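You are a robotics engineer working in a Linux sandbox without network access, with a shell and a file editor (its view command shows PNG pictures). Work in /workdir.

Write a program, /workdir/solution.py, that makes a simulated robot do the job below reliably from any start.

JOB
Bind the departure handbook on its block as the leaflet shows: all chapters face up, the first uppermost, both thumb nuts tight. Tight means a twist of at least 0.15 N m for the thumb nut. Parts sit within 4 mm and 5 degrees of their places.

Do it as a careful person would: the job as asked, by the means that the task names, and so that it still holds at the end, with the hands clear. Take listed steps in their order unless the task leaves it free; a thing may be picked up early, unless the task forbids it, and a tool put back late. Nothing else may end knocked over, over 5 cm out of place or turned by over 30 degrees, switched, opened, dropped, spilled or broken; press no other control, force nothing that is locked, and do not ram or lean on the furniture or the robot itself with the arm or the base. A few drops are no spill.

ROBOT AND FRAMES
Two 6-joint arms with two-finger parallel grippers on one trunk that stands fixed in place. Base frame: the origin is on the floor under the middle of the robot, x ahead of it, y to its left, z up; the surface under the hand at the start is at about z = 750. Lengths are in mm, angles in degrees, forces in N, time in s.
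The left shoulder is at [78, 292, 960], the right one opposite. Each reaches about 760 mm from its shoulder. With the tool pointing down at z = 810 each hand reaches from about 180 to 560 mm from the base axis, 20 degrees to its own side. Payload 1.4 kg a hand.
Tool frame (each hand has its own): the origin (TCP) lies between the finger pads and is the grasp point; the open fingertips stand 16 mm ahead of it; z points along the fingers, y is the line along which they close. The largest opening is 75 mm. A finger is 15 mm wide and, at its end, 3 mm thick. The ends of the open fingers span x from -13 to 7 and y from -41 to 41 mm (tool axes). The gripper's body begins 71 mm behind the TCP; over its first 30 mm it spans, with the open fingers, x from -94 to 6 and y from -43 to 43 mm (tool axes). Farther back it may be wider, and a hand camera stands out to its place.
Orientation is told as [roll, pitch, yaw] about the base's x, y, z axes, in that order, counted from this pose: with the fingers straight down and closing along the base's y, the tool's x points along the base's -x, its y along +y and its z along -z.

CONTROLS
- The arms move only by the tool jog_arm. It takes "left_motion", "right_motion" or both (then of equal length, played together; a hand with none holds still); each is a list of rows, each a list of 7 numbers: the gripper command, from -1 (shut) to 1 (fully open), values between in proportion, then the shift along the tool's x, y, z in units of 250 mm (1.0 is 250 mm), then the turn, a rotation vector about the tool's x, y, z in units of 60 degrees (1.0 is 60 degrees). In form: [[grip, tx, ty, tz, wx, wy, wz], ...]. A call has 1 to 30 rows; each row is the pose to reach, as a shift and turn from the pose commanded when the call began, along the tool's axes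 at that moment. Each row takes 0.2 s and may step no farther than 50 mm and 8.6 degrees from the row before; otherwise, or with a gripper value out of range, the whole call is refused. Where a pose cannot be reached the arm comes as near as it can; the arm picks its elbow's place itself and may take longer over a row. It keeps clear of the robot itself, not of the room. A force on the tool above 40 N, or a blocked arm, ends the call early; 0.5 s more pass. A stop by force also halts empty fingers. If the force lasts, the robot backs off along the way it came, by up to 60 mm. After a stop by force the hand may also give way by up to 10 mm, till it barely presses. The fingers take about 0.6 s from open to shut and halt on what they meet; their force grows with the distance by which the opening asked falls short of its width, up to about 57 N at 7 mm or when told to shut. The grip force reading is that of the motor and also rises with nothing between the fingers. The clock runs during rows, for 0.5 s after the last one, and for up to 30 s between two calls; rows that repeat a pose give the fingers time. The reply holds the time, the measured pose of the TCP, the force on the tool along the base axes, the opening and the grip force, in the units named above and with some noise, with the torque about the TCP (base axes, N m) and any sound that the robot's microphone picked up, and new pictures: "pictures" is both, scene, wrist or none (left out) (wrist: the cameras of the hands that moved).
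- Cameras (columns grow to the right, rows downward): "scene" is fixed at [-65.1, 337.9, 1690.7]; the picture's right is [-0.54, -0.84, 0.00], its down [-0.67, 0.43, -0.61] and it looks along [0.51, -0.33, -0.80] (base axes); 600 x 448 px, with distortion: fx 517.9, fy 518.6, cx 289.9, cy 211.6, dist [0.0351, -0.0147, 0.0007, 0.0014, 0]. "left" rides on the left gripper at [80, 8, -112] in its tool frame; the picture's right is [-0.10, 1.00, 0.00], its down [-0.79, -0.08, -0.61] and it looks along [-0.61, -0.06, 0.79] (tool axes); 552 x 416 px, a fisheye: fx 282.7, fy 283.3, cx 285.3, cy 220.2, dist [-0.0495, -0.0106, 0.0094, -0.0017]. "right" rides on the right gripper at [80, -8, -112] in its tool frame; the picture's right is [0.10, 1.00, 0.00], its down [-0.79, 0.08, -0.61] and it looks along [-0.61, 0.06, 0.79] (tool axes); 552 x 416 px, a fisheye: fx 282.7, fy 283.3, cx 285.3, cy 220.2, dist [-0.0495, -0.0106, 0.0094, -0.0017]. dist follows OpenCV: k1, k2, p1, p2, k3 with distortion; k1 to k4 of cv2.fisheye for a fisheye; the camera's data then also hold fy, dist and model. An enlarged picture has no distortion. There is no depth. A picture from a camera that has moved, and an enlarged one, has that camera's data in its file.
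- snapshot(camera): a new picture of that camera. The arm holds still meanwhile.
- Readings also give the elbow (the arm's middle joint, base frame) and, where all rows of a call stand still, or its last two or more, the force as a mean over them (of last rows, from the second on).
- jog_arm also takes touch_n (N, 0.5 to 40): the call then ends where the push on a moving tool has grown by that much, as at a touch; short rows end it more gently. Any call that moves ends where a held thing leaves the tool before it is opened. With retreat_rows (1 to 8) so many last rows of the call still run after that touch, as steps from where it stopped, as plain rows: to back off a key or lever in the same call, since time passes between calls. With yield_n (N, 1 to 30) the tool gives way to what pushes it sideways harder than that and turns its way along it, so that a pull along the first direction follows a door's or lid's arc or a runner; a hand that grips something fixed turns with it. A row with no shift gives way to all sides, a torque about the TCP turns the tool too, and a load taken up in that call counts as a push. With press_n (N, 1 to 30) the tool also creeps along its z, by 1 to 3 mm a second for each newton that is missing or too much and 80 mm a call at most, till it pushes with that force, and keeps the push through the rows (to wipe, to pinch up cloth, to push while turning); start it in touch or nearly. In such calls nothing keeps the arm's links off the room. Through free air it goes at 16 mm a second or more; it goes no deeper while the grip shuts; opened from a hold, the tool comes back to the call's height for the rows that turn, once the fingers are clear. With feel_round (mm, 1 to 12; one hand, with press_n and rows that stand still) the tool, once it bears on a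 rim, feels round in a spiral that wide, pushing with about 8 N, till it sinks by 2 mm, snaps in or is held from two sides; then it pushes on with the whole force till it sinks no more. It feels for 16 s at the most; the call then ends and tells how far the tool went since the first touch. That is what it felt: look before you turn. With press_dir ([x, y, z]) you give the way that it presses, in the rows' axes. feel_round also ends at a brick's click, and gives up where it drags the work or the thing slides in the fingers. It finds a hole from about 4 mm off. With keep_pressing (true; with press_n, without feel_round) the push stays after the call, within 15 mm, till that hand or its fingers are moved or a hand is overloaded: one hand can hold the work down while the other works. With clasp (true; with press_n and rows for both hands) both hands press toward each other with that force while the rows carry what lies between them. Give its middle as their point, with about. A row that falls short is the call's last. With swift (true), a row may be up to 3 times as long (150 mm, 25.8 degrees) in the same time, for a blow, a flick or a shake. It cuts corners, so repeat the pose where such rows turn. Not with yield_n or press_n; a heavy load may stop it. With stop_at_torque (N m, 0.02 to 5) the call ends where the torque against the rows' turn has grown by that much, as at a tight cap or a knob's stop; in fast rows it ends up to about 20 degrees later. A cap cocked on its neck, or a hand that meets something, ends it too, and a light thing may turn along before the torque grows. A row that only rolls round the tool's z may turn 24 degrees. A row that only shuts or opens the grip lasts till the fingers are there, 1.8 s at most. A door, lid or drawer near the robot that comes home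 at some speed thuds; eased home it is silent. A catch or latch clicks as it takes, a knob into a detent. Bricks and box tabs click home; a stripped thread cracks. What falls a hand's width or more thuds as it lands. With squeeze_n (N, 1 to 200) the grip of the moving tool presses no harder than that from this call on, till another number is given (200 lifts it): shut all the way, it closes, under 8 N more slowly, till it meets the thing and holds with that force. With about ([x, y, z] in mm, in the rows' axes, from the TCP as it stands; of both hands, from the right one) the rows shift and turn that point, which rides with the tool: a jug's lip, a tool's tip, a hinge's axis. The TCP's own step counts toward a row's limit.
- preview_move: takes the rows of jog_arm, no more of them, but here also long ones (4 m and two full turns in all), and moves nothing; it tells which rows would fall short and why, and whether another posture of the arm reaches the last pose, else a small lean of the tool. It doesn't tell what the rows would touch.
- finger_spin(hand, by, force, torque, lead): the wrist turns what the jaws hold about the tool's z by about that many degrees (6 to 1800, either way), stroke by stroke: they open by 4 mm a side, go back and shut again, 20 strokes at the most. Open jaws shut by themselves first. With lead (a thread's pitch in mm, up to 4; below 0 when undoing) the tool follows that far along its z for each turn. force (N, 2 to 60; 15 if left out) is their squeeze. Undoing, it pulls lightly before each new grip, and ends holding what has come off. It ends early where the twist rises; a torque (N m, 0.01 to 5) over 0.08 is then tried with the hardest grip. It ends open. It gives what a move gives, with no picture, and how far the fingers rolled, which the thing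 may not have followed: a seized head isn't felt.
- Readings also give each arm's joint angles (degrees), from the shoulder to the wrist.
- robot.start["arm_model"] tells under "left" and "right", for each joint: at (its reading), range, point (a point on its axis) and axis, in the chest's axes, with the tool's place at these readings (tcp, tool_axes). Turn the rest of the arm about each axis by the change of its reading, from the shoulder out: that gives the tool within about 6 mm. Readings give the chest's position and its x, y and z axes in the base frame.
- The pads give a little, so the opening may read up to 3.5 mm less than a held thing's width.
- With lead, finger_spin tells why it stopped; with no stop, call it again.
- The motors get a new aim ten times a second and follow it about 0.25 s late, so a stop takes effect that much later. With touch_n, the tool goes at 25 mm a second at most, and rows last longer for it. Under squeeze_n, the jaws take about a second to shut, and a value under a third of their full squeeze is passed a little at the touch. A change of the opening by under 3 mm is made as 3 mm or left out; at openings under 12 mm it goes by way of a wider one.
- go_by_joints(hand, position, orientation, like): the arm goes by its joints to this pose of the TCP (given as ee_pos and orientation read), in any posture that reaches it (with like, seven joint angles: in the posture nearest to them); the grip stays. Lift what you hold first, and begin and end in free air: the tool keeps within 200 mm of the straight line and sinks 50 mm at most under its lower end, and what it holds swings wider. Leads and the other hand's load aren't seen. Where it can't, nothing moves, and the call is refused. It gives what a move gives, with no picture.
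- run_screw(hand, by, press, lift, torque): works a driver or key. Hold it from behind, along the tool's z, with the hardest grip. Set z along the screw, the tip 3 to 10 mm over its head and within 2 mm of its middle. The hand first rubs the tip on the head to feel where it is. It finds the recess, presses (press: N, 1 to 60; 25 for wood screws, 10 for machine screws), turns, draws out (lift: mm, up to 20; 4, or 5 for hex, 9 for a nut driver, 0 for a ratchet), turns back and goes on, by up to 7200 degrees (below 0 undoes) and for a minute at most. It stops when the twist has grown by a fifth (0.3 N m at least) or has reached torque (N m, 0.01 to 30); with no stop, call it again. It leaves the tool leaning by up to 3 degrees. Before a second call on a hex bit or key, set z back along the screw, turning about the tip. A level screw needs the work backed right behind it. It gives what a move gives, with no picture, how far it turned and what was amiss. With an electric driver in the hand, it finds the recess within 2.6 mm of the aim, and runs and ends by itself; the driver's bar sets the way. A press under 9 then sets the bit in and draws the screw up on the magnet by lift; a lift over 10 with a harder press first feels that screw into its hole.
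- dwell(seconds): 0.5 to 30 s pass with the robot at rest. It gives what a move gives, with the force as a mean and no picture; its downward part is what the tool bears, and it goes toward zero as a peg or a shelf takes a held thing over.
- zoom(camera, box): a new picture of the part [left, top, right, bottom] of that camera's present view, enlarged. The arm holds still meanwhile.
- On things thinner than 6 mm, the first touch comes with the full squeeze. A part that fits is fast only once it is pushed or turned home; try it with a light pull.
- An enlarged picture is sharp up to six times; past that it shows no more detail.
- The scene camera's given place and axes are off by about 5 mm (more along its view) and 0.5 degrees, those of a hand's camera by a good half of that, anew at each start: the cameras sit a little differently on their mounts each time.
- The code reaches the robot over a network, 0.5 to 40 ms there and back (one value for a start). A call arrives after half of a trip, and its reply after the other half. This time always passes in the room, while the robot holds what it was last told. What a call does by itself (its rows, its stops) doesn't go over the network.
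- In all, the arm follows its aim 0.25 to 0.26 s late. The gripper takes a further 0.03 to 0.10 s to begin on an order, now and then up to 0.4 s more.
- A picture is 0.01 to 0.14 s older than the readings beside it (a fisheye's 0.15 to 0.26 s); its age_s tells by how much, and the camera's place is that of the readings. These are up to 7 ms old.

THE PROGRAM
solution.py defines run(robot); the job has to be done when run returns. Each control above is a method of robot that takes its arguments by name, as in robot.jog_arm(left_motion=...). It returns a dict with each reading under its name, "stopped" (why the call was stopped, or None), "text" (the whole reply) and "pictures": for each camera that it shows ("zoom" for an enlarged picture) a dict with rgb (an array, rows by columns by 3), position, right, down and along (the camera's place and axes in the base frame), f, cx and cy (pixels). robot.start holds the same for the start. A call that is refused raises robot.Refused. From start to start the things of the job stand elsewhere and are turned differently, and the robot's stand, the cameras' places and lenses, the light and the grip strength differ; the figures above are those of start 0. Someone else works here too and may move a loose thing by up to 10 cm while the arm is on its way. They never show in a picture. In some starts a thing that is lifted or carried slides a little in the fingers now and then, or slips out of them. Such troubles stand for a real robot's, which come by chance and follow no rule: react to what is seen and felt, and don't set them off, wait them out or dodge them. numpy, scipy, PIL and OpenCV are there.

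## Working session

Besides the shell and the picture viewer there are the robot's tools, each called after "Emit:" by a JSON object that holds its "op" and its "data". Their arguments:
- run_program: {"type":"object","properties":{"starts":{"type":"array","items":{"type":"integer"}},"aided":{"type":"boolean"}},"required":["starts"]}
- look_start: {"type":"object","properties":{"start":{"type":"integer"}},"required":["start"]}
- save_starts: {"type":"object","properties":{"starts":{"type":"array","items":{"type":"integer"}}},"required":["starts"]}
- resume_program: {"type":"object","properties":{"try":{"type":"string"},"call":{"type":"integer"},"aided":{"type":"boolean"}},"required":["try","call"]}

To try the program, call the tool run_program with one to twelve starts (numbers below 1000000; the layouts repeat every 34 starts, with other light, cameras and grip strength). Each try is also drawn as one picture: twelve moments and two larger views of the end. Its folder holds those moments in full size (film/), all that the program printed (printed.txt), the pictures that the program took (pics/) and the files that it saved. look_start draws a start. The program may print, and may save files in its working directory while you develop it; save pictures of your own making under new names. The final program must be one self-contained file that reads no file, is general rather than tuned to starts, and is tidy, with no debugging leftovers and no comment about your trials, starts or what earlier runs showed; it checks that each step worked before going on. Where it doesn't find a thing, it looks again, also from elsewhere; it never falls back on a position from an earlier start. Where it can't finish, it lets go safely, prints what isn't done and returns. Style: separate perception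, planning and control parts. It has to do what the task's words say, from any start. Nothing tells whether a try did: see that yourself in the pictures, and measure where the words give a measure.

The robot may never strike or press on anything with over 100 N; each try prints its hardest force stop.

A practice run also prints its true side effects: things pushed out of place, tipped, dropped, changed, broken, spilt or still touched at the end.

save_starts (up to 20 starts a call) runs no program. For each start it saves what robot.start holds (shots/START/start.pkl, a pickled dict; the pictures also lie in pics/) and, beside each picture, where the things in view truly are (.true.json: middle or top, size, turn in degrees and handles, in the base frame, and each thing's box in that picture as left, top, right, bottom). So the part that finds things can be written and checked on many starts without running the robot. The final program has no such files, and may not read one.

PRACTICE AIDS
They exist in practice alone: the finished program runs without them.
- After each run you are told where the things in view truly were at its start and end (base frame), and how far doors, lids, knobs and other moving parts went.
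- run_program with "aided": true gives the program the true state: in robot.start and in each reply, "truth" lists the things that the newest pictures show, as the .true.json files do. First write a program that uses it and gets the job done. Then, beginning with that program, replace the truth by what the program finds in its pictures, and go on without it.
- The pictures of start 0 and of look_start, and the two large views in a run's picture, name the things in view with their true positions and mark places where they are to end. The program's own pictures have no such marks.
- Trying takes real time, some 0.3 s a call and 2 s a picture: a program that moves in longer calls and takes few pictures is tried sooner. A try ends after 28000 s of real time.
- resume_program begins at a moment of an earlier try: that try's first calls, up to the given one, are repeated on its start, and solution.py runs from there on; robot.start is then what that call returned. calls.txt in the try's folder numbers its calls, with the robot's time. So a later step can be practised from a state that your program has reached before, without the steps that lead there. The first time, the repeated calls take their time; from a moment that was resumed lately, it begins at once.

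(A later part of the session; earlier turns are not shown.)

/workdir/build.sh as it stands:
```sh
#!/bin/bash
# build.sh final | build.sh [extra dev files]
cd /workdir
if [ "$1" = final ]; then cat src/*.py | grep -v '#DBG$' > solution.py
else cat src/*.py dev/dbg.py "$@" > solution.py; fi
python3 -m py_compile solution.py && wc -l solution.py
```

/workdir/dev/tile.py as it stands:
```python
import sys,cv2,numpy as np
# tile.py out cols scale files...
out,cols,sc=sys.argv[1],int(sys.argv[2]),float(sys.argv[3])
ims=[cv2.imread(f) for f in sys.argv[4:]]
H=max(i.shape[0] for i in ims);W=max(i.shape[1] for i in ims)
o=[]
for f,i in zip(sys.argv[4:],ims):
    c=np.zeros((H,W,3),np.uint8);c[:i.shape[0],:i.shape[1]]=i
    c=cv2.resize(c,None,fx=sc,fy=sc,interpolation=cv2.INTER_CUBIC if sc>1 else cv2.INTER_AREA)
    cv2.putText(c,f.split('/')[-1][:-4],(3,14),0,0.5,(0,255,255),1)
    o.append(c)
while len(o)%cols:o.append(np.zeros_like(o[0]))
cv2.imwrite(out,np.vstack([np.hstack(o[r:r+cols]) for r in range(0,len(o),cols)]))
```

```bash
cd /workdir && cat src/30_control.py; cat dev/dbg.py dev/twsum.sh dev/t46.py; ls runs | tail -30; ls pics | head -30
```

```text
# ======================================================================================
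# Control
# ======================================================================================

class Trouble(Exception):
    """A step did not work."""


class Resisted(Trouble):
    """A turn has met the torque at which it was to stop."""


class Arm:
    """One arm, driven joint by joint, with its aims set ahead for friction and sag."""

    STIFFNESS = np.array([80, 80, 80, 10, 10, 10.0])        # N m / rad
    FRICTION = np.array([0.35, 1.45, 1.0, 1.3, 0.85, 0.7])   # lag of a sliding joint
    SHORTEST = np.array([0.25, 0.4, 0.4, 0.4, 0.3, 0.3])     # jump of a joint that breaks free
    SCATTER = np.array([0.08, 0.12, 0.14, 0.16, 0.12, 0.2])  # of the place where it stops
    ROUGH = np.array([0.2, 0.3, 0.35, 0.5, 0.45, 0.6])
    FINE = np.array([0.1, 0.17, 0.2, 0.25, 0.2, 0.35])
    LONGEST_ROW = np.array([48.0, 8.3])
    WIDEST = 75.0
    NO_LOAD = (0.0, np.zeros(3))

    def __init__(self, robot, hand):
        self.robot, self.hand = robot, hand
        self.chain = Chain(robot.start, hand)
        self.opening = self.WIDEST
        self.load = self.NO_LOAD
        self.slant = np.eye(3)
        self.extra = np.zeros(6)
        self.lag = np.c_[np.zeros(6), self.FRICTION]
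        self.lag_spread = np.tile(np.diag([0.3, 0.2]) ** 2, (6, 1, 1))
        self._read(robot.start)
        self.anchor()

    def _read(self, reply):
        self.reply = reply
        self.reading = tool_pose(reply, self.hand)
        self.width = reply[self.hand + "_grip_width"]
        self.force = np.array(reply[self.hand + "_wrist_force"])
        self.moment = np.array(reply[self.hand + "_moment"])
        coarse = np.array(reply[self.hand + "_joint angles"])[Chain.JOINTS]
        self.q = self.chain.solve(self.reading, coarse)[0]

    @property
    def pose(self):
        return Pose(self.reading.p, self.slant @ self.reading.R)

    @property
    def holding(self):
        return self.opening == 0 and self.width > 1.5

    def pose_at(self, q):
        reading = self.chain.pose(q)
        return Pose(reading.p, self.slant @ reading.R)

    def solids(self):
        return [Solid(self.pose @ corners) for corners in hand_parts(self.width)]

    def level(self, seen):
        """Corrects the tool's tilt by a thing known to lie level. Returns that thing's pose."""
        tilt = turn_onto(seen.axis, Z)
        self.slant = tilt @ self.slant
        return Pose(self.reading.p, tilt) @ seen.shifted(-self.reading.p)

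    def anchor(self):
        """Makes the commanded pose known, by commanding the present one absolutely."""
        self.aim = np.clip(self.q + self._rest_lead(self.q), self.chain.low + 1.5,
                           self.chain.high - 1.5)
        self.aim_pose = self.chain.pose(self.aim)
        angles = Rotation.from_matrix(self.aim_pose.R @ TOOL_DOWN).as_euler("xyz", degrees=True)
        try:
            self._read(self.robot.go_by_joints(
                hand=self.hand, position=self.aim_pose.p.tolist(), orientation=angles.tolist(),
                like=np.insert(self.aim, 2, 0.0).tolist()))
        except self.robot.Refused as e: #DBG
            print("anchor refused", e) #DBG
            self.aim, self.aim_pose = self.q, self.reading #DBG
        except self.robot.Refused:
            self.aim, self.aim_pose = self.q, self.reading

    def wait(self, seconds=0.5):
        self._read(self.robot.dwell(seconds=seconds))

    def lead_for(self, q, force, at=(0, 0, 0)):
        """How far the aims must lead the joints for a point of the tool to exert a force."""
        tool, points, axes = self.chain.links(q)
        torque = np.cross(axes, tool @ at - points) @ np.asarray(force, float) / 1000
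        return np.degrees(torque / self.STIFFNESS)

    def _rest_lead(self, q):
        weight, centre = self.load
        return self.lag[:, 0] + self.lead_for(q, weight * Z, centre)

    def aim_for(self, q, way=0.0):
        """The aim that brings the joints to q when they move the given way (-1 to 1 each)."""
        return q + self._rest_lead(q) + way * self.lag[:, 1]

    def _learn(self, way, travel=0.0):
        """Updates sag and friction (a Kalman filter) for the joints that have just slid."""
        self.lag_spread += np.diag([0.05, 0.02]) ** 2 * (1 + min(travel, 60) / 2)
        surprise = self.aim - self.aim_for(self.q, way)
        for j in np.flatnonzero(way):
            h = np.array([1.0, way[j]])
            gain = self.lag_spread[j] @ h / (h @ self.lag_spread[j] @ h + 0.12 ** 2)
            self.lag[j] += gain * np.clip(surprise[j], -0.8, 0.8)
            self.lag_spread[j] -= np.outer(gain, h @ self.lag_spread[j])
        self.lag[:, 0] = np.clip(self.lag[:, 0], -2, 2)
        self.lag[:, 1] = np.clip(self.lag[:, 1], 0.4 * self.FRICTION, 1.7 * self.FRICTION)

    def _rows(self, aims, swift):
        """The aims within the joints' ranges, with more put in where a row would be too long."""
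        rows = [self.aim]
        for aim in np.clip(aims, self.chain.low + 0.2, self.chain.high - 0.2):
            way = np.linalg.norm(self.chain.pose(rows[-1]).way_to(self.chain.pose(aim)), axis=1)
            parts = int((way / self.LONGEST_ROW / (3 if swift else 1)).max()) + 1
            rows.extend(np.linspace(rows[-1], aim, parts + 1)[1:])
        return rows[1:]

    def play(self, aims, **options):
        """Runs through joint aims, one a row."""
        aims = self._rows(aims, options.get("swift"))
        for first in range(0, len(aims), 30):
            part = aims[first:first + 30]
            poses = [self.chain.pose(aim) for aim in part]
            grip = 2 * self.opening / self.WIDEST - 1
            steps = [self.aim_pose.inv @ pose for pose in poses]
            rows = [np.r_[grip, s.p / 250, turn_of(s.R) / 60].tolist() for s in steps]
            try:
                self._read(self.robot.jog_arm(**{self.hand + "_motion": rows}, **options))
                fell_short = "out of reach" in self.reply["text"]
                why = self.reply["stopped"] or (fell_short and "out of reach")
            except self.robot.Refused as refusal:
                why = str(refusal)
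            self.aim, self.aim_pose = part[-1], poses[-1]
            odd_lines(self.reply) #DBG
            PLAYS.append((self.hand, np.array(part), self.q, len(KEPT))) #DBG
            if why:
                self.wait()
                self.load = self.load if self.holding else self.NO_LOAD
                self.anchor()
                kind = Resisted if "torque grew" in why else Trouble
                raise kind(f"the {self.hand} arm was stopped: {why}")

    def follow(self, path, learn=True, **options):
        """Moves along joint angles, one set a row, and comes to rest."""
        steps = np.diff([self.q] + list(path), axis=0)
        ways = np.clip(steps / 0.04, -1, 1)
        aims = [self.aim_for(q, 0.9 * way) for q, way in zip(path, ways)]
        travel, self.extra = np.abs(path[-1] - self.q).max(), np.zeros(6)
        self.play(aims + aims[-1:] * 2, **options)
        if learn:
            sliding = (np.abs(steps[-3:].sum(0)) > 0.5) & (np.abs(ways[-1]) == 1)
            self._learn(ways[-1] * sliding, travel)

    def swing(self, path, **options):
        """Follows long rows, with shorter ones to begin and to end."""
        path = [self.q, *path]
        first, last = (2 * path[0] + path[1]) / 3, (path[-2] + 3 * path[-1]) / 4
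        self.follow([first, *path[1:-1], last, path[-1]], swift=True, **options)

    def solve(self, pose, near=None):
        reading = Pose(pose.p, self.slant.T @ pose.R)
        return self.chain.solve(reading, self.q if near is None else near)

    def joints_for(self, pose, near=None):
        q, miss = self.solve(pose, near)
        if miss > 2:
            raise Trouble(f"the {self.hand} arm does not reach {pose.p.round()}")
        return q

    def path_through(self, goals, step, swing):
        """Rows through goals: a pose is reached in a straight line, joint angles by the joints."""
        path = [self.q]
        for goal in goals:
            start = path[-1]
            here = self.pose_at(start)
            if isinstance(goal, Pose):
                shift, rotation = here.way_to(goal)
                rows = max(np.linalg.norm(shift) / step, np.linalg.norm(rotation) / swing)
                for share in np.linspace(0, 1, int(rows) + 2)[1:]:
                    path.append(self.joints_for(here.toward(goal, share), path[-1]))
            else:
                poses = [self.chain.pose(q) for q in np.linspace(start, goal, 9)]
                ways = np.array([a.way_to(b) for a, b in zip(poses, poses[1:])])
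                rows = 8 * (np.linalg.norm(ways, axis=2) / [step, swing]).max()
                path.extend(np.linspace(start, goal, int(rows) + 2)[1:])
        return path[1:]

    def move(self, *goals, step=25.0, swing=5.0, **options):
        """Moves through goals, by at most step and swing a row, easing in and out."""
        path = [self.q] + self.path_through(goals, step, swing)
        path.insert(1, path[0] + 0.3 * (path[1] - path[0]))
        path.insert(-1, path[-1] + 0.3 * (path[-2] - path[-1]))
        self.follow(path[1:], **options)

    def nudge(self, change):
        """Slides some joints by a little, and leaves the others stuck where they are.

        A joint cannot slide by less than one jump, so for a shorter way it takes a run-up.
        One that stays stuck gets more push the next time.
        """
        before, way = self.q, np.sign(change)
        short = (way != 0) & (np.abs(change) < self.SHORTEST)
        self.extra *= self.extra * way >= 0
        end = self.aim_for(before + np.clip(change, -3, 3) + np.abs(way) * self.extra, way)
        start = self.aim_for(before - short * way * (self.SHORTEST + 0.15), -way * short)
        run_up = [(self.aim + start) / 2] + [start] * 2 if short.any() else []
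        self.play(run_up + [end + s * (start - end) for s in (0.5, 0.2, 0, 0, 0)])
        slid = (way * (self.q - before) > 0.15) | short
        self._learn(way * slid)
        self.extra = np.where(slid, 0, self.extra + 0.15 * way)

    def settle(self, goal, tolerance=ROUGH, tries=4):
        """Nudges each joint that is off its goal."""
        goal = self.joints_for(goal) if isinstance(goal, Pose) else goal
        for _ in range(tries):
            change = (goal - self.q) * (np.abs(goal - self.q) > tolerance)
            if not change.any():
                break
            self.nudge(change)

    def jacobian(self, point):
        """How a point of the tool shifts, and the tool turns, for one degree of each joint."""
        _, points, axes = self.chain.links(self.q)
        return np.hstack([np.radians(np.cross(axes, self.pose @ point - points)), axes]).T

    def trim(self, goal, point, tolerance, tries=8):
        """Brings a point of the tool to its place at a goal, with as few joints as will do.

        The tolerance is given along and about the base's axes.
        """
        subsets = np.array(list(itertools.product((0, 1), repeat=6)))[1:]
        for _ in range(tries):
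            error = np.r_[goal @ point - self.pose @ point, self.pose.way_to(goal)[1]] / tolerance
            if np.abs(error).max() < 1:
                break
            J = self.jacobian(point) / np.reshape(tolerance, (6, 1))
            changes = np.array([np.linalg.pinv(J * subset) @ error * subset for subset in subsets])
            scatter = (subsets * (self.SCATTER + 0.1 * np.abs(changes)) ** 2) @ (J ** 2).sum(0)
            aims = np.where(subsets, self.aim_for(self.q, np.sign(changes)) + changes, self.q)
            barred = np.array([self.chain.room(aim) < 0.5 for aim in aims])
            cost = ((changes @ J.T - error) ** 2).sum(1) + 0.25 * scatter + 1e3 * barred
            q0 = self.q #DBG
            self.nudge(changes[cost.argmin()])
            dbg("   trim", (error * tolerance).round(1), changes[cost.argmin()], self.q - q0, level=2) #DBG

    def relax(self):
        """Takes the strain off the joints, so that none of them creeps."""
        self.play([self.aim_for(self.q)] * 2)

    def set_opening(self, opening, **options):
        self.opening, self.load = opening, self.NO_LOAD
        self.play([self.aim_for(self.q)] * 4, **options)


import pickle, time
np.set_printoptions(precision=2, suppress=True, linewidth=220)
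_LOG = open('log.txt', 'w')
def dbg(*a, level=1):
    print(' '.join(' '.join(str(round(float(x), 2)) if isinstance(x, (float, np.floating)) else str(x) for x in a).split()).replace('[ ', '['), file=_LOG, flush=True)
def odd_lines(r):
    for l in r['text'].split('\n'):
        if not l.startswith(('time_s', 'left_', 'right_', 'chest', 'left joints allow', 'right joints allow')): dbg('  REPLY', r.get('time_s'), l)
def ps(P): return f"{P.p.round(1)} {turn_of(P.R).round(1)}"
def truth(r, name): return [t for t in r.get('truth', []) if name in t['name']]
KEPT = []
TAG = ['']
def keep(v): KEPT.append(dict(tag=TAG[0], rgb=np.clip(v.rgb + .5, 0, 255).astype(np.uint8), p=v.pose.p, R=v.pose.R, focal=v.focal, centre=v.centre, model=v.model, dist=v.dist, solids=[s.faces for s in v.solids], notes={}))
def note(**k): KEPT[-1]['notes'].update({a: (b.p, b.R) if isinstance(b, Pose) else b for a, b in k.items()})
PLAYS = []
def dump(): pickle.dump(KEPT, open('views.pkl', 'wb')); pickle.dump(PLAYS, open('plays.pkl', 'wb'))
def tag(t): TAG[0] = t
QUICK = 1e9
T0 = time.time()
def HOOK(robot, stacker, clamper, steps): return steps
_run = run
def run(robot):
    try: PRE(robot); _run(robot)
    finally: dump()
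def PRE(robot): pass
#!/bin/bash
# twsum.sh run-prefix : twists (x100), * where the nut truly did not turn
for d in /workdir/runs/$1*; do python3 - $d <<'PY'
import sys
print('##',sys.argv[1].split('/')[-1],end='')
last=None
for l in open(sys.argv[1]+'/log.txt'):
    w=l.split()
    if w[0]=='hard': print(f"\n {'NF'[int(w[1])]} {float(w[2]):.0f}N:",end='');last=None
    if w[0]=='tighten':
        y=None if w[2]=='-' else float(w[2])
        print(f" {round(float(w[1])*100)}"+('*' if None not in(y,last) and abs((y-last+180)%360-180)<=1 else ''),end='');last=y
    if w[0]=='TROUBLE' or 'crack' in l or w[0]=='=====' and 'again' in l: print('\n',l.strip()[:110],end='')
print()
PY
done
import glob,re,ast,sys,numpy as np
for d in sorted(glob.glob('runs/%s*'%sys.argv[1])):
    S={0:[],1:[]};post=None;T={0:[],1:[]};cum={0:None,1:None};last={}
    def upd(p,y,exp):
        if cum[p] is None: cum[p]=0
        else:
            dlt=(last[p]-y+40)%360-40
            cum[p]+=dlt
        last[p]=y
    for l in open(d+'/log.txt'):
        w=l.split()
        if l.startswith('=====') and 'near' in l:post=0
        if l.startswith('=====') and 'far' in l:post=1
        if w[0]=='hard':hp=int(w[1])
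        if re.match(r'stroke \d',l):
            n=ast.literal_eval(l[l.index('[('):]) if '[(' in l else []
            if not n: continue
            n=sorted(n)[-1 if post else 0]
            upd(post,n[1],0);S[post].append((cum[post],n[0][2]))
        if w[0]=='tighten' and w[2]!='-':
            upd(hp,float(w[2]),0);T[hp].append((cum[hp],float(w[1])))
    o=[]
    for p in (0,1):
        a=np.array(S[p]);t=np.array(T[p]);z=a[:,1]+a[:,0]*0.8/360
        z=z[:-1];lo,hi=z.max()-.5,z.min()+.5
        z0=(lo+hi)/2
        k=np.flatnonzero(t[:,1]>0.12)[0]
        o.append(f"{'NF'[p]} z_end {z0-cum[p]*0.8/360:.2f} +-{(hi-lo)/2:.2f} turn {cum[p]:.0f} first>{t[k,1]:.2f} at z {z0-t[k,0]*.8/360:.2f}")
    print(d[-9:],' | '.join(o))
039_start58
039_start64
040_start103
040_start117
040_start123
040_start129
040_start134
040_start62
040_start63
040_start67
040_start70
040_start71
040_start75
040_start86
042_start62
043_start62
044_start62
045_start62
046_start101
046_start104
046_start109
046_start120
046_start133
046_start147
046_start151
046_start157
046_start72
046_start73
046_start84
046_start98
```

```bash
cd /workdir && ls pics start0/pics out | head -80; ls runs | head -20; ls runs/001*/ runs/001*/pics 2>/dev/null | head -30; ls runs/002*/pics 2>/dev/null | head
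```

```text
out:
a.png
b.png
m0.jpg
m12.jpg
m24.jpg

pics:

start0/pics:
000_left.json
000_left.png
000_right.json
000_right.png
000_scene.json
000_scene.png
003_start10
003_start28
004_start10
005_start4
005_start5
006_start5
007_start4
007_start5
008_start11
008_start15
008_start2
008_start21
008_start30
008_start32
009_start4
010_start15
010_start2
010_start21
010_start4
011_start15
```

```bash
cd /workdir && dev/twsum.sh 046 | cut -c1-150 | head -120; python3 dev/t46.py 046
```

```text
## 046_start101
 N 50N: 19 18 20 22 24 19 23 30 39 40 38 39 43 46 47
 N 51N: 26 14* 38* 41 48 45 49 55 52 56 48 37* 41* 34* 34*
 N 51N: 38 37* 35* 29* 13* 51* 57 54 52 61 42* 22*
 F 51N: 18 26 28 25 33 30 35 39 36 33 26* 26* 14* 38* 38
 F 51N: 25 22* 30* 41 49 50 48 55 18
 ===== try both thumb nuts again 1114.5 2506
 N 50N: 8 49* 49* 37* 39* 34*
 F 51N: 19 48 52 47 49 44* 16
## 046_start104
 N 50N: 11 17 24 24 16 24 35 34 40 44 47 49 45 49 51
 N 50N: 21 18* 43* 44 48 41 37* 33* 28*
 F 50N: 4 8 2 4 5
 F 50N: 19 32 31 29 27* 14* 37* 36 40 44 42 42 52 55 54
 F 50N: 22 14* 50 55 57 48 30*
 ===== try both thumb nuts again 978.9 2203
 N 50N: 22 21 23 24 29 34 40 35 51* 33*
 F 50N: 31 33* 29* 21* 39* 52 56 57 44 18*
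## 046_start109
 N 58N: 16 18 17 22 14* 23 22 21 22 26 25 38 40 43 44
 N 58N: 32 15* 24* 36 41 39 42 44 49 48 51 49 49 56 55
 N 58N: 11 20* 54* 52 41* 44* 35*
 F 58N: 3 8 6 4 4
 F 58N: 22 21 25 25 31 31 34 26* 20* 38 43 40 45 42 47
 F 58N: 27 18* 32* 49 51 55 61 58 61 63 60 43* 19*
 ===== try both thumb nuts again 938.3 2181
 N 58N: 24 26 13* 31* 58* 43*
 F 58N: 21 15* 52* 49* 42* 41* 30*
## 046_start120
 N 52N: 22 21 24 28 26 25 27 26 28 25 29 33 33 36 31
 N 52N: 16 33 32 34 39 40 37 41 39 54* 49* 46* 43* 4*
 F 52N: 1 4
 F 52N: 10 13 16 13 19 20 23 26 24 30 36 30 31 34 35
 F 52N: 21 21* 35 37 42 43 42 42 50 52 53 50 50 41* 44*
 F 52N: 42 46* 46* 41* 29* 22* 39* 54* 62 62 65 1*
 ===== try both thumb nuts again 1281.8 2814
 N 52N: 41 40* 33* 30* 62* 55* 34*
 F 52N: 38 13* 44* 53 48* 49* 42* 11*
## 046_start133
 N 50N: 22 25 20 24 32 30 35 30 14* 38* 36 36 38 36 39
 N 50N: 32 12* 28* 36 33 42 40 46 44 44 49 46 44* 42* 37*
 N 50N: 46 37* 41* 35* 32* 29* 27* 56* 47* 17*
 F 50N: 1 3
 F 50N: 0 2
 F 50N: 17 22 19 25 24 11 11 17 19 16 17 38 33 32* 30*
 F 49N: 34 32* 28* 20* 31* 45 47 50 53 50 50 57 59 47 11*
 ===== try both thumb nuts again 1226.3 2799
 N 50N: 48 46* 44* 35* 36* 29* 30* 60* 49* 16*
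 F 50N: 47 58 43* 24* 13* 46* 56* 47* 38*
## 046_start147
 N 57N: 22 25 21 25 28 35 33 41 34 42 45 44 43* 38* 28*
 N 56N: 34 33* 30* 37* 40 45 42 53 52 57 53 55 51 65 47*
 N 57N: 45 74* 48*
 F 57N: 14 14 20 17 21 14 22 21 29 24 30 36 37 33 36
 F 57N: 38 40 42 39 42 44 47 48 47 54 54 47 54 53 52
 F 57N: 44 53 59 55 42* 44* 42* 38* 23* 50*
 TROUBLE the left arm was stopped: stopped in row 7 (left hand): the held thing left the tool; the commanded po
 F 57N: 42 21* 40* 55 54 58 56 52* 52* 33*
 ===== try both thumb nuts again 1128.4 2577
 N 57N: 42 72* 56*
 F 57N: 30 59* 72 47*
## 046_start151
 N 55N: 26 26 26 28 30 33 35 33 36 35 39 40 36 27* 41
 N 56N: 34 33* 28* 41 43 43 43 48 75 47*
 F 56N: 4 2
 F 55N: 15 14 15 14 17 19 20 18 22 23 23 22 30 26 31
 F 55N: 26 34 35 36 37 31* 27* 35 43 42 44 45 45 52 54
 F 55N: 32 28* 38* 54 52 56 53 57 57 60 76 46*
 ===== try both thumb nuts again 1047.7 2461
 N 55N: 54 56* 49* 47* 37* 40* 32* 42* 70* 50*
 F 55N: 29 27* 66* 53* 49*
## 046_start157
 N 56N: 31 27 27 30 32 32 34 37 38 36 32 36 37 36 38
 N 56N: 32 40 35 34 39 68 59* 41*
 F 56N: 1 2
 F 56N: 3 3
 F 56N: 24 32 32 42 38 39 26* 38 43 41 52 48 52 53 50
 F 56N: 37 31* 46* 46 52 59 62 60 66 60 67 68 61 36* 19*
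 ===== try both thumb nuts again 1105.7 2439
 N 56N: 50 45* 45* 43* 26* 62* 66* 15*
 F 56N: 58 48* 25* 24* 64* 51* 52* 47*
## 046_start72
 N 53N: 20 23 21 19 20 19 23 26 28 18* 15* 30 36 38 30
 N 53N: 28 8* 25* 29 27 32 33 37 36 39 37 36 42 39 46
 N 53N: 23 9* 43* 50 40* 37* 35* 26*
 F 53N: 32 29* 18* 19* 41* 50 48 50 50 52 55 44 27*
 ===== try both thumb nuts again 1047.0 2290
 N 53N: 36 20* 10* 50* 44* 36* 38* 23*
 F 54N: 29 13* 19* 52* 39* 38* 39* 23*
## 046_start73
 TROUBLE the right arm was stopped: stopped in row 6 (right hand): the held thing left the tool; the commanded 
 N 51N: 21 22 23 27 20 18* 29 41 37 41 48 51 51 50 46
 N 51N: 25 15* 43 45 48 53 51 57 51 55 57 36* 14*
 TROUBLE the left arm was stopped: stopped in row 14 (left hand): the held thing left the tool; the commanded p
 TROUBLE the left arm was stopped: stopped in row 11 (left hand): the held thing left the tool; the commanded p
 F 51N: 16 20 24 27 31 32 30 40 41 39 43 26* 12* 41* 44
 F 51N: 24 11* 32* 47 48 38* 34* 38* 26*
 ===== try both thumb nuts again 1058.6 2284
 N 51N: 20 16* 51* 40* 40* 35*
 F 51N: 51 40* 25* 14* 50* 48 42* 42* 34*
## 046_start84
 N 57N: 13 10 14 17 14 19 17 20 22 22 20 22 24* 24 32
 N 57N: 26 26 28 22 17* 30 30 36 32 33 35 37 35 38 42
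 N 56N: 28 21* 36* 46 44 49 43 49 58 39* 16*
 F 56N: 14 21 23 28 22 28 31 31 34 38 43 45 40 47 47
 F 57N: 27 28* 39* 47 53 57 59 59 52 58 54 56 60 39* 17*
 ===== try both thumb nuts again 1071.6 2461
 N 57N: 45 46* 42* 38* 29* 35* 18* 37* 64* 37*
 F 57N: 51 45* 23* 11* 45* 45* 34* 40* 32* 0*
## 046_start98
 N 56N: 30 32 28 8* 32* 40 41 41 39 42 46 44 49 51 49
 N 56N: 15 14* 42* 51 51 43* 42* 32*
 F 56N: 20 24 27 27 32 32 41 36 30* 33* 23* 21* 43 45 51
 F 55N: 21 18* 42* 44 50 51 58 57 60 37* 9*
 ===== try both thumb nuts again 1025.8 2232
 N 56N: 24 27 51 28*
 F 57N: 39 43* 36* 35* 30* 28* 21* 19* 50* 40*
 TROUBLE the left arm was stopped: stopped in row 6 (left hand): the held thing left the tool; the commanded po
 N 56N: 14 59* 49* 30*
 F 56N: 39 50* 37* 36* 29* 24* 21* 19* 33* 39*
_start101 N z_end 854.67 +-0.25 turn 2058 first>0.19 at z 855.08 | F z_end 854.63 +-0.06 turn 2326 first>0.18 at z 854.92
_start104 N z_end 855.17 +-0.24 turn 2058 first>0.17 at z 855.53 | F z_end 855.01 +-0.21 turn 2142 first>0.19 at z 855.25
_start109 N z_end 854.69 +-0.25 turn 2052 first>0.16 at z 855.11 | F z_end 854.75 +-0.00 turn 2151 first>0.22 at z 855.04
_start120 N z_end 854.88 +-0.01 turn 2067 first>0.22 at z 855.24 | F z_end 854.77 +-0.22 turn 2386 first>0.13 at z 855.19
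_start133 N z_end 854.94 +-0.01 turn 2051 first>0.22 at z 855.27 | F z_end 854.66 +-0.14 turn 2357 first>0.17 at z 854.98
_start147 N z_end 854.94 +-0.02 turn 2043 first>0.22 at z 855.27 | F z_end 854.71 +-0.19 turn 2367 first>0.14 at z 855.24
_start151 N z_end 854.67 +-0.24 turn 2057 first>0.26 at z 854.93 | F z_end 854.47 +-0.00 turn 2271 first>0.15 at z 855.00
_start157 N z_end 854.67 +-0.25 turn 2059 first>0.31 at z 854.97 | F z_end 854.68 +-0.23 turn 2455 first>0.24 at z 855.02
6_start72 N z_end 854.93 +-0.00 turn 2047 first>0.20 at z 855.33 | F z_end 854.71 +-0.02 turn 2136 first>0.32 at z 854.82
6_start73 N z_end 854.72 +-0.25 turn 2038 first>0.21 at z 855.03 | F z_end 854.85 +-0.01 turn 2085 first>0.16 at z 855.06
6_start84 N z_end 854.65 +-0.25 turn 2065 first>0.13 at z 855.13 | F z_end 854.36 +-0.24 turn 2196 first>0.14 at z 854.75
6_start98 N z_end 854.73 +-0.25 turn 2035 first>0.30 at z 854.97 | F z_end 854.61 +-0.25 turn 2090 first>0.20 at z 854.86
```

```bash
cd /workdir && ls runs/003_start10 runs/003_start10/pics runs/004_start10 runs/004_start10/pics 2>/dev/null | head -60; ls shots | head -50; grep -rl -i leaflet dev | head
```

```text
runs/003_start10:
calls.txt
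film.png
printed.txt
solution.py

runs/004_start10:
calls.txt
film.png
log.pkl
printed.txt
solution.py
0
1
10
11
12
13
14
15
16
17
18
19
2
20
21
22
23
24
25
26
27
28
29
3
30
31
32
33
4
5
6
62
7
8
9
```

View /workdir/start0/pics/000_scene.png

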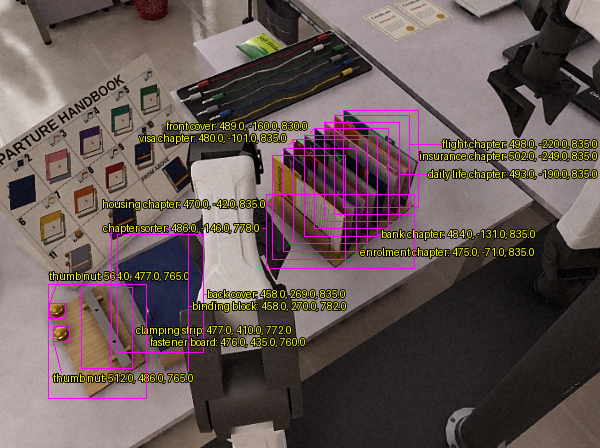

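```bash
cd /workdir && cat runs/003_start10/solution.py | head -40; cat > solution.py <<'EOF'
from PIL import Image
def run(robot):
    for k, box in enumerate([(0, 50, 200, 290), (0, 170, 130, 290), (100, 120, 200, 230)]):
        r = robot.zoom(camera="scene", box=list(box))
        Image.fromarray(r["pictures"]["zoom"]["rgb"]).save(f"leaflet{k}.png")
EOF
```

```text
import numpy as np
def run(robot):
    p=robot.start['pictures']['scene']['position']
    print(robot.start.get('truth'))
    print([a for a in dir(robot) if not a.startswith('_')])
    if p[2]>2000:
        for b in ([105,15,310,150],[110,35,200,100],[190,35,305,110],[110,80,200,148],[190,80,305,148],[100,160,280,290],[340,120,480,260]):
            r=robot.zoom(camera='scene',box=b)
            print({k:(v if k!='rgb' else v.shape) for k,v in r['pictures']['zoom'].items()}); print(r['text'])
    else:
        for b in ([230,140,380,250],[180,230,380,340],[170,320,380,430],[235,240,320,300]):
            r=robot.zoom(camera='scene',box=b)
            print({k:(v if k!='rgb' else v.shape) for k,v in r['pictures']['zoom'].items()})
```

Emit:
{"op": "run_program", "data": {"starts": [0]}}

```text
start 0: the program ran to its end; ended at 0 s after 3 calls; force stops 0; side effects: none; picture: runs/047_start0/film.png
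truly, at the start (base frame, mm): daily life chapter middle [493.0, -190.0, 835.0], turned 140.0 degrees; enrolment chapter middle [475.0, -71.0, 835.0], turned 129.0 degrees; insurance chapter middle [502.0, -249.0, 835.0], turned 115.0 degrees; bank chapter middle [484.0, -131.0, 835.0], turned 99.0 degrees; housing chapter middle [470.0, -42.0, 835.0], turned 82.0 degrees; flight chapter middle [498.0, -220.0, 835.0], turned 68.0 degrees; visa chapter middle [480.0, -101.0, 835.0], turned 57.0 degrees; front cover middle [489.0, -160.0, 830.0], turned 99.0 degrees; clamping strip middle [477.0, 410.0, 772.0], turned -86.0 degrees; thumb nut middle [512.0, 486.0, 765.0], turned -105.0 degrees; thumb nut middle [564.0, 477.0, 765.0], turned -174.0 degrees; back cover middle [458.0, 269.0, 835.0], turned -90.0 degrees; binding block middle [458.0, 270.0, 782.0], turned -90.0 degrees; fastener board middle [476.0, 435.0, 760.0], turned -86.0 degrees; chapter sorter middle [486.0, -146.0, 778.0], turned -81.0 degrees
truly, at the end (base frame, mm): daily life chapter middle [493.0, -190.0, 835.0], turned 140.0 degrees; enrolment chapter middle [475.0, -71.0, 835.0], turned 129.0 degrees; insurance chapter middle [502.0, -249.0, 835.0], turned 115.0 degrees; bank chapter middle [484.0, -131.0, 835.0], turned 99.0 degrees; housing chapter middle [470.0, -42.0, 835.0], turned 82.0 degrees; flight chapter middle [498.0, -220.0, 835.0], turned 68.0 degrees; visa chapter middle [480.0, -101.0, 835.0], turned 57.0 degrees; front cover middle [489.0, -160.0, 830.0], turned 99.0 degrees; clamping strip middle [477.0, 410.0, 772.0], turned -86.0 degrees; thumb nut middle [512.0, 486.0, 765.0], turned -105.0 degrees; thumb nut middle [564.0, 477.0, 765.0], turned -174.0 degrees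; back cover middle [458.0, 269.0, 835.0], turned -90.0 degrees; binding block middle [458.0, 270.0, 782.0], turned -90.0 degrees; fastener board middle [476.0, 435.0, 760.0], turned -86.0 degrees; chapter sorter middle [486.0, -146.0, 778.0], turned -81.0 degrees
```

```bash
cd /workdir && ./build.sh && python3 dev/tile.py out/a.png 3 1 runs/047_start0/leaflet0.png runs/047_start0/leaflet1.png runs/047_start0/leaflet2.png
```

```text
2105 solution.py
```

View /workdir/out/a.png

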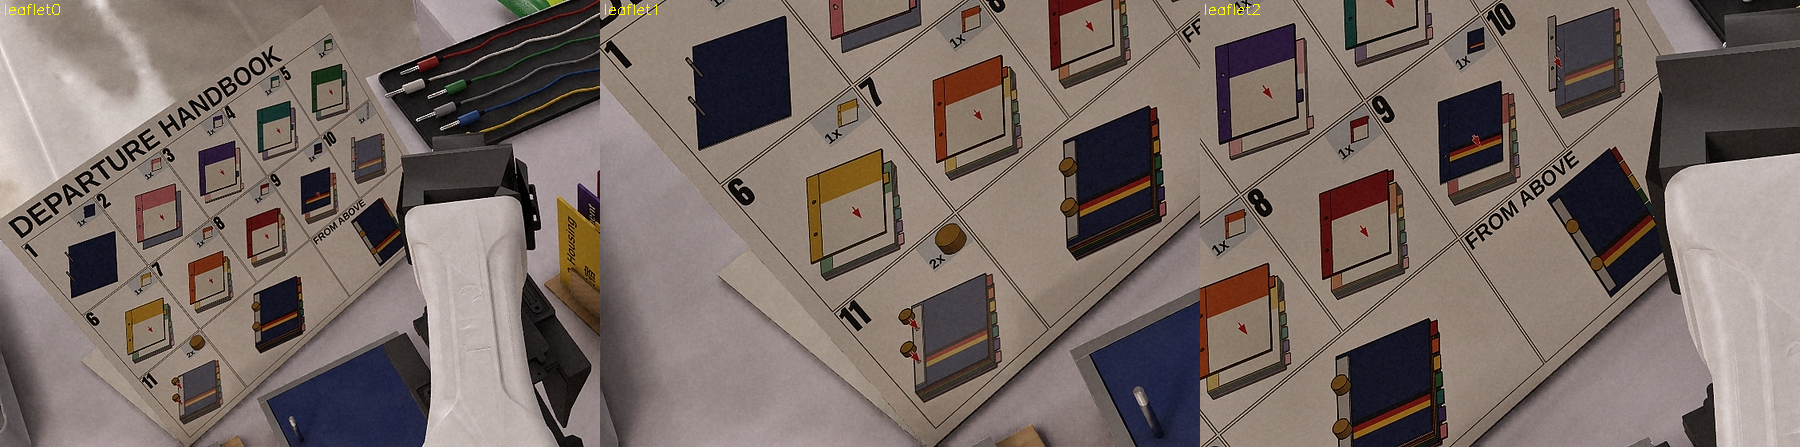

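```bash
cd /workdir && for d in runs/046* runs/040*; do echo -n "$d: "; grep -E '^stroke|^hard' $d/log.txt | awk '{if($1=="hard"){if(!h)printf("H ");h=1}else{h=0; if($2>1500)printf("%s%s ",$2,$3=="True"?"R":""); else if($3=="True")printf("(%sR) ",$2)}}'; echo; done; grep -h '^seated' runs/046*/log.txt | head -30
```

```text
runs/046_start101: cover cover cover cover cover cover 1529 cover 1747 cover 1965 cover 2055R cover H cover cover cover cover cover cover cover cover cover 1562 cover 1782 cover 2003 cover 2220R cover H 
runs/046_start104: cover cover cover cover cover cover cover 1711 cover 1925 cover 2020R cover H (183R) cover H cover cover cover cover cover cover 1704 cover 1921 cover 2138 cover 2183R cover H 
runs/046_start109: cover cover cover cover cover cover 1505 cover 1719 cover 1934 cover 2002R cover H (197R) cover H cover cover cover cover cover 1504 cover 1722 cover 1940 cover 2139R cover H 
runs/046_start120: cover cover cover cover cover cover 1526 cover 1745 cover 1963 cover 2084R cover H (45R) cover H cover cover cover cover cover cover cover cover cover 1719 cover 1939 cover 2159 cover 2204R cover H 
runs/046_start133: cover cover cover cover cover cover 1526 cover 1745 cover 1963 cover 2080R cover H (45R) cover H cover cover cover cover cover cover cover cover (1407R) cover H 1626 cover 1847 cover 2066 cover 2225R cover H 
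runs/046_start147: cover cover cover cover cover cover 1525 cover 1743 cover 1960 cover 2078R cover H cover cover cover cover cover cover cover cover 1518 cover 1738 cover 1957 cover 2176 cover 2221R cover H (45R) cover H 
runs/046_start151: cover cover cover cover cover cover 1509 cover 1725 cover 1940 cover 2078R cover H (191R) cover H cover cover cover cover cover cover 1718 cover 1937 cover 2155R cover H 
runs/046_start157: cover cover cover cover cover cover 1525 cover 1743 cover 1961 cover 2126R cover H (45R) cover H (128R) cover H cover cover cover cover cover cover 1529 cover 1748 cover 1968 cover 2188 cover 2333R cover H 
runs/046_start72: cover cover cover cover cover cover 1519 cover 1736 cover 1953 cover 2028R cover H cover cover cover cover cover cover 1535 cover 1754 cover 1973 cover 2192 cover 2410 cover 2455R cover H 
runs/046_start73: cover cover cover cover cover cover cover 1710 cover 1923 cover 2022R cover H cover cover cover cover cover cover 1521 cover 1738 cover 1956 cover 2149R cover H 
runs/046_start84: cover cover cover cover cover cover 1514 cover 1731 cover 1947 cover 1999R cover H cover cover cover cover cover cover 1532 cover 1750 cover 1969 cover 2187 cover 2232R cover H 
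runs/046_start98: cover cover cover cover cover cover 1513 cover 1728 cover 1944 cover 2109R cover H cover cover cover cover cover cover 1529 cover 1747 cover 1965 cover 2179R cover H 
runs/040_start103: cover cover cover cover cover cover 1516 cover 1732 cover 1948 cover 2029R cover cover cover cover cover cover cover 1532 cover 1751 cover 1970 cover 2189 cover 2234R cover 
runs/040_start117: cover cover cover cover cover cover 1510 cover 1726 cover 1941 cover 2156 cover 2201R cover cover cover cover cover cover cover 1528 cover 1746 cover 1964 cover 2117R cover 
runs/040_start123: cover cover cover cover cover cover 1524 cover 1741 cover 1959 cover 2004R cover 2049R cover cover cover cover cover cover cover cover cover 1564 cover 1783 cover 2003 cover 2221R cover 
runs/040_start129: cover cover cover cover cover cover 1506 cover 1721 cover 1936 cover 1992R cover (218R) cover cover cover cover cover cover 1528 cover 1746 cover 1964 cover 2085R cover 
runs/040_start134: cover cover cover cover cover cover 1519 cover 1736 cover 1952 cover 2048R cover cover cover cover cover cover cover 1534 cover 1753 cover 1973 cover 2191 cover 2236R cover 
runs/040_start62: cover cover cover cover cover cover 1507 cover 1723 cover 1937 cover 2052R cover cover cover cover cover cover cover 1525 cover 1743 cover 1962 cover 2081R cover 
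runs/040_start63: cover cover cover cover cover cover 1515 cover 1731 cover 1947 cover 2035R cover cover cover cover cover cover cover 1532 cover 1750 cover 1969 cover 2187 cover 2232R cover 
runs/040_start67: cover cover cover cover cover cover 1529 cover 1747 cover 1966 cover 2049R cover cover cover cover cover cover cover cover cover cover 1547 cover 1767 cover 1987 cover 2206 cover 2251R cover (54R) cover 
runs/040_start70: cover cover cover cover cover cover cover 1711 cover 1925 cover 2032R cover cover cover cover cover cover cover 1521 cover 1737 cover 1955 cover 2125R cover 
runs/040_start71: cover cover cover cover cover cover 1507 cover 1723 cover 1938 cover 2037R cover cover cover cover cover cover cover 1527 cover 1745 cover 1963 cover 2114R cover 
runs/040_start75: cover cover cover cover cover cover 1504 cover 1719 cover 1933 cover 2007R cover (194R) cover cover cover cover cover cover 1501 cover 1719 cover 1937 cover 2057R cover 
runs/040_start86: cover cover cover cover cover cover 1526 cover 1744 cover 1962 cover 2081R cover cover cover cover cover cover cover cover cover cover 1502 cover 1721 cover 1849R cover 2068 cover 2138R cover 
seated [-0.2 0.7 -0.7] [0.2 -0.3 0. ] 0.97
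seated [0.2 0.7 -0.2] [0.4 -0.1 0. ] 0.94
seated [-0.1 0.1 -0.8] [0.2 0.1 0. ] 0.93
seated [0.5 0.4 -0.7] [0.3 0. -0. ] 0.93
seated [-0.1 0.2 -0.5] [0. -0.2 -0. ] 0.96
seated [0.5 0.4 -0.8] [0.4 0. 0. ] 0.94
seated [-0.3 -0.3 -1. ] [0.4 -0.3 -0. ] 0.94
seated [0.2 -0.3 -1. ] [0.6 0.1 -0. ] 0.92
seated [-0.6 0.3 -0.5] [-0. -0.3 -0. ] 0.93
seated [-0.1 0.5 -0.4] [0. -0.1 0. ] 0.97
seated [-0.3 0.1 -0.7] [0.4 -0.2 0. ] 0.95
seated [0.3 0.3 -0.6] [0.4 -0.3 0. ] 1.0
seated [0.2 0.1 -0.6] [0.7 0.2 0. ] 0.96
seated [-0. 0.3 -0.8] [-0. -0.1 0. ] 0.99
seated [0.3 -0.1 -1. ] [0.4 -0.1 0. ] 0.91
seated [-0.1 0. -0.6] [0.2 -0.1 -0. ] 1.0
seated [0.4 0.2 -0.7] [0.5 0.2 -0. ] 0.97
seated [-0.2 -1.5 -1.2] [0.4 -0. -0. ] 0.83
seated [0.1 1. -0.3] [-0. -0.3 0. ] 0.95
seated [-0.2 0.2 -0.4] [0.2 -0.2 0. ] 0.94
seated [0.2 0.1 10.3] [0.4 0.3 -0. ] 0.12
seated [-0. -0. 10.5] [-0.9 -0.2 -0. ] 0.18
seated [0.4 0.6 -0.1] [0.6 -0.1 0. ] 0.97
seated [-0.2 -0. -1. ] [0.4 -0.2 0. ] 0.97
seated [0.5 0.1 -1. ] [1. 0.1 0. ] 0.95
seated [-0.2 0. -0.4] [0.2 0.2 -0. ] 0.92
seated [0.3 0.7 -0.8] [0.5 0.1 -0. ] 0.94
```

```bash
cd /workdir && grep -E '^hard|^tighten|^TROUBLE|^shut' runs/046_start98/log.txt | tail -48 | cut -c1-170; grep -B13 TROUBLE runs/046_start147/log.txt | cut -c1-170
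```

```text
tighten 0.51 -177.0 87.93 23.8 [0. 1.4 -1.2 0.7 -0.3 -3.6] [-0.6 -1.8 9.5]
tighten 0.28 -177.0 79.32 23.8 [0.3 1.4 -1.3 0.2 -0.1 -2.5] [-0.6 -1.5 9.2]
shut 23.5 [-1.2 -0.6 -0.5] [0. 0. -0.3]
hard 1 56.7 0.1
tighten 0.39 -137.0 104.36 23.5 [-0.1 1.4 -0.8 0.8 -0. -3.3] [-0.1 1.7 8. ]
tighten 0.43 -137.0 97.27 23.5 [0.1 1.5 -1.2 1. -0. -4. ] [-0.3 1.3 7.9]
tighten 0.36 -138.0 88.95 23.5 [0.1 1.5 -1.2 1.1 -0.1 -3.4] [-0.8 0.3 7.6]
tighten 0.35 -138.0 81.0 23.8 [0.3 1.5 -1.1 1.1 -0.1 -3. ] [-0.9 1. 7.5]
tighten 0.3 -138.0 73.28 23.8 [0.5 1.5 -1.2 1.3 0. -2.7] [-1. 1. 7.3]
tighten 0.28 -139.0 66.21 23.5 [0.7 1.3 -1. 1.3 -0. -3.1] [-0. 1.9 7. ]
tighten 0.21 -139.0 58.34 23.5 [0.7 1.1 -0.7 1.2 0.1 -2.5] [0.4 2.4 6.7]
tighten 0.19 -139.0 51.13 23.1 [0.8 1.4 -1.1 1.9 0.1 -2.5] [1.1 2.4 6.7]
tighten 0.5 -139.0 45.95 23.1 [0.8 1.3 -1. 1.7 0.1 -4.5] [1.8 2.9 6.8]
tighten 0.4 -140.0 38.11 23.5 [0.8 1. -0.4 1.7 -0.5 -3.8] [3.5 2.9 6.7]
TROUBLE the left arm was stopped: stopped in row 6 (left hand): the held thing left the tool; the commanded pose is now the measured one
shut 23.1 [-0.1 0.4 -0.1] [-0.1 -0.2 0. ]
hard 0 56.1 0.1
tighten 0.14 -177.0 101.66 23.1 [-0.2 1.5 -1. -0. -0.6 -1.9] [-0.4 -0.3 8.1]
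tighten 0.59 -177.0 96.06 23.1 [0. 1.5 -1. 0.7 0.3 -4.1] [-0.9 -1. 7.6]
tighten 0.49 -177.0 88.32 23.8 [0.2 1.5 -1. 0.7 -0.3 -4. ] [-0.3 -0.1 7.6]
tighten 0.3 -177.0 79.84 23.8 [0.4 1.3 -0.9 0.9 -0. -3. ] [-0.6 -0.5 7.3]
shut 23.1 [-1.7 -1.4 -1.1] [0.3 0. -0.3]
hard 1 56.4 0.1
tighten 0.39 -140.0 104.08 23.1 [-0.1 1.5 -1.1 0.9 -0.2 -3.1] [-0.1 2.4 8.5]
tighten 0.5 -140.0 97.03 23.5 [0.2 1.5 -1.2 0.9 0. -3.8] [0.2 2.8 8.5]
tighten 0.37 -141.0 88.86 23.5 [0.2 1.4 -1. 0.9 -0.2 -3.3] [0.4 1.3 8.2]
tighten 0.36 -141.0 81.11 23.8 [0.2 1.1 -0.7 0.6 -0. -3.1] [0.3 1.4 7.9]
tighten 0.29 -141.0 73.36 23.8 [0.5 1.4 -1.2 1.2 0.1 -2.8] [0.4 2.2 7.7]
tighten 0.24 -142.0 65.71 23.5 [0.7 1.3 -1.1 1.5 0.2 -2.6] [1.2 3.1 7.4]
tighten 0.21 -142.0 58.27 23.5 [0.8 1.1 -0.8 1.3 0.3 -2.4] [1.6 4. 7.4]
tighten 0.19 -142.0 50.78 23.1 [0.8 1.5 -1.4 2.3 0.1 -2.2] [3. 4.6 7.4]
tighten 0.33 -142.0 44.65 23.1 [0.8 1.2 -0.9 1.8 -0.2 -3.2] [3.1 3.4 7.1]
tighten 0.39 -142.0 37.9 23.1 [0.8 1.1 -0.8 2. 0. -3.6] [4.5 3.9 7.2]
TROUBLE the left arm was stopped: stopped in row 6 (left hand): the held thing left the tool; the commanded pose is now the measured one
shut 23.1 [-0.2 -0.1 -1.2] [0.1 -0.2 -0.3]
hard 0 56.1 0.1
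tighten 0.15 -177.0 101.85 23.1 [-0.4 1.4 -1.1 1. -0.9 -2.1] [-0.3 -0.6 9.1]
tighten 0.61 -177.0 95.96 23.1 [0. 1.4 -1.1 0.7 -0.1 -4. ] [-0.7 0.5 8.8]
tighten 0.53 -177.0 88.5 23.8 [0.2 1.5 -1.3 0.4 -0.2 -4.2] [0.6 -0.3 8.8]
tighten 0.27 -177.0 79.56 23.8 [0.3 1.1 -0.7 0.8 -0.2 -2.8] [0.2 -0.1 8.5]
shut 23.1 [-1. -0.6 -1.2] [-0.3 -0.1 0.2]
hard 1 56.2 0.1
tighten 0.2 -143.0 102.74 23.1 [0. 1.4 -0.9 -0.8 -0.2 -1.7] [0.7 2. 8.9]
tighten 0.49 -143.0 96.77 23.1 [0.1 1.1 -0.5 0.3 -0.2 -3.6] [0.3 0.5 8.7]
tighten 0.41 -143.0 89.06 23.5 [0.1 1.4 -1. 0.3 -0. -3.5] [0.7 0.6 8.6]
tighten 0.38 -144.0 81.34 23.5 [0.2 1.6 -1.4 1.3 -0.2 -3.4] [0.2 0.1 8.3]
tighten 0.34 -144.0 73.68 23.8 [0.4 1.2 -0.9 0.9 0.1 -3.2] [0.1 1. 8.1]
tighten 0.28 -144.0 66.08 23.8 [0.6 1.3 -1.1 1.2 0. -3. ] [0.4 1.7 7.8]
shut 23.2 [0.3 0.3 -1.2] [0.2 0.2 -0. ]
hard 1 57.3 0.08
tighten 0.44 19.0 105.69 23.2 [-0.1 2.5 -1.9 1.3 0.9 -3.7] [-0.3 -0.9 9.4]
tighten 0.53 14.0 98.84 23.2 [-0.1 2.2 -1.4 0.6 0.3 -4.6] [-0.3 -1.3 10. ]
tighten 0.59 7.0 90.84 23.2 [0.1 2.1 -1. 0.1 1.1 -4.3] [-1.4 -1.6 10.9]
tighten 0.55 2.0 83.4 23.4 [0. 2.1 -0.8 -0.4 0.6 -4.4] [-2.7 -2.1 12.2]
tighten 0.42 2.0 75.21 23.6 [0. 2.3 -0.8 -0.4 0.7 -3.7] [-3.6 -2.1 13.5]
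tighten 0.44 1.0 68.04 23.8 [0.1 2.6 -1.3 -0.3 0.5 -4. ] [-4.5 -2.2 14.2]
tighten 0.42 1.0 60.12 23.8 [0.3 2.3 -0.7 -1.4 1. -3.5] [-3.6 -2.7 14.2]
tighten 0.38 1.0 52.22 23.4 [0.3 2.4 -0.8 -0.9 1.1 -2.9] [-2.4 -2.7 14.3]
tighten 0.23 1.0 44.47 22.8 [0.4 2.2 -0.3 -0.7 1. -2.4] [-0.8 -2.5 14.4]
tighten 0.5 0.0 39.29 22.7 [0.7 0.9 1.6 -1.3 1.3 -4.4] [0.7 -1.9 14. ]
REPLY 1075.5 stopped in row 7 (left hand): the held thing left the tool; the commanded pose is now the measured one
TROUBLE the left arm was stopped: stopped in row 7 (left hand): the held thing left the tool; the commanded pose is now the measured one
```

```bash
cd /workdir && cat > dev/drift.py <<'EOF'
import glob,sys,numpy as np
for d in sorted(glob.glob('runs/%s*'%sys.argv[1])):
    G=[]
    for l in open(d+'/log.txt'):
        w=l.split()
        if w[0]=='hard': G.append([int(w[1]),[],''])
        if w[0]=='tighten': G[-1][1].append(np.array(l[l.rindex('[')+1:l.rindex(']')].split(),float))
        if w[0] in('TROUBLE','SLID') and G and 'row' in l: G[-1][2]='!'
    print(d[-9:],' '.join(f"{'NF'[p]}{len(a)}:{np.linalg.norm(np.array(a)-a[0],axis=1).max():.1f}{t}" for p,a,t in G if a))
EOF
python3 dev/drift.py 046
```

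```text
_start101 N15:2.4 N15:1.6 N12:1.6 F15:1.8 F9:1.6 N6:1.1 F7:3.2
_start104 N15:1.8 N9:3.1 F5:1.2 F15:3.4 F7:2.3 N10:2.3 F10:3.0
_start109 N15:4.2 N15:3.3 N7:2.7 F5:1.6 F15:3.8 F13:3.3 N6:2.1 F7:1.5
_start120 N15:4.0 N14:6.9 F2:0.4 F15:3.5 F15:3.7 F12:5.1 N7:1.9 F8:3.9
_start133 N15:3.4 N15:4.5 N10:5.0 F2:2.6 F2:2.7 F15:10.2 F15:5.1 N10:4.4 F9:2.8
_start147 N15:5.2 N15:4.8 N3:1.4 F15:9.4 F15:8.9 F10:6.5! F10:6.5 N3:2.1 F4:4.3
_start151 N15:4.1 N10:2.4 F2:0.3 F15:3.3 F15:5.5 F12:3.8 N10:2.6 F5:1.7
_start157 N15:1.5 N8:1.7 F2:1.1 F2:0.8 F15:3.3 F15:3.4 N8:4.2 F8:2.9
6_start72 N15:5.5 N15:5.2 N8:3.9 F13:7.8 N8:2.9 F8:4.3
6_start73 N15:4.4 N13:1.6! F15:4.2 F9:1.4 N6:1.1 F9:2.4
6_start84 N15:2.8 N15:2.1 N11:1.1 F15:4.4 F15:3.1 N10:1.5 F10:7.2
6_start98 N15:4.4 N8:1.9 F15:3.9 F11:2.1 N4:0.8 F10:4.0! N4:1.0 F10:5.0! N4:1.2 F6:2.1
```

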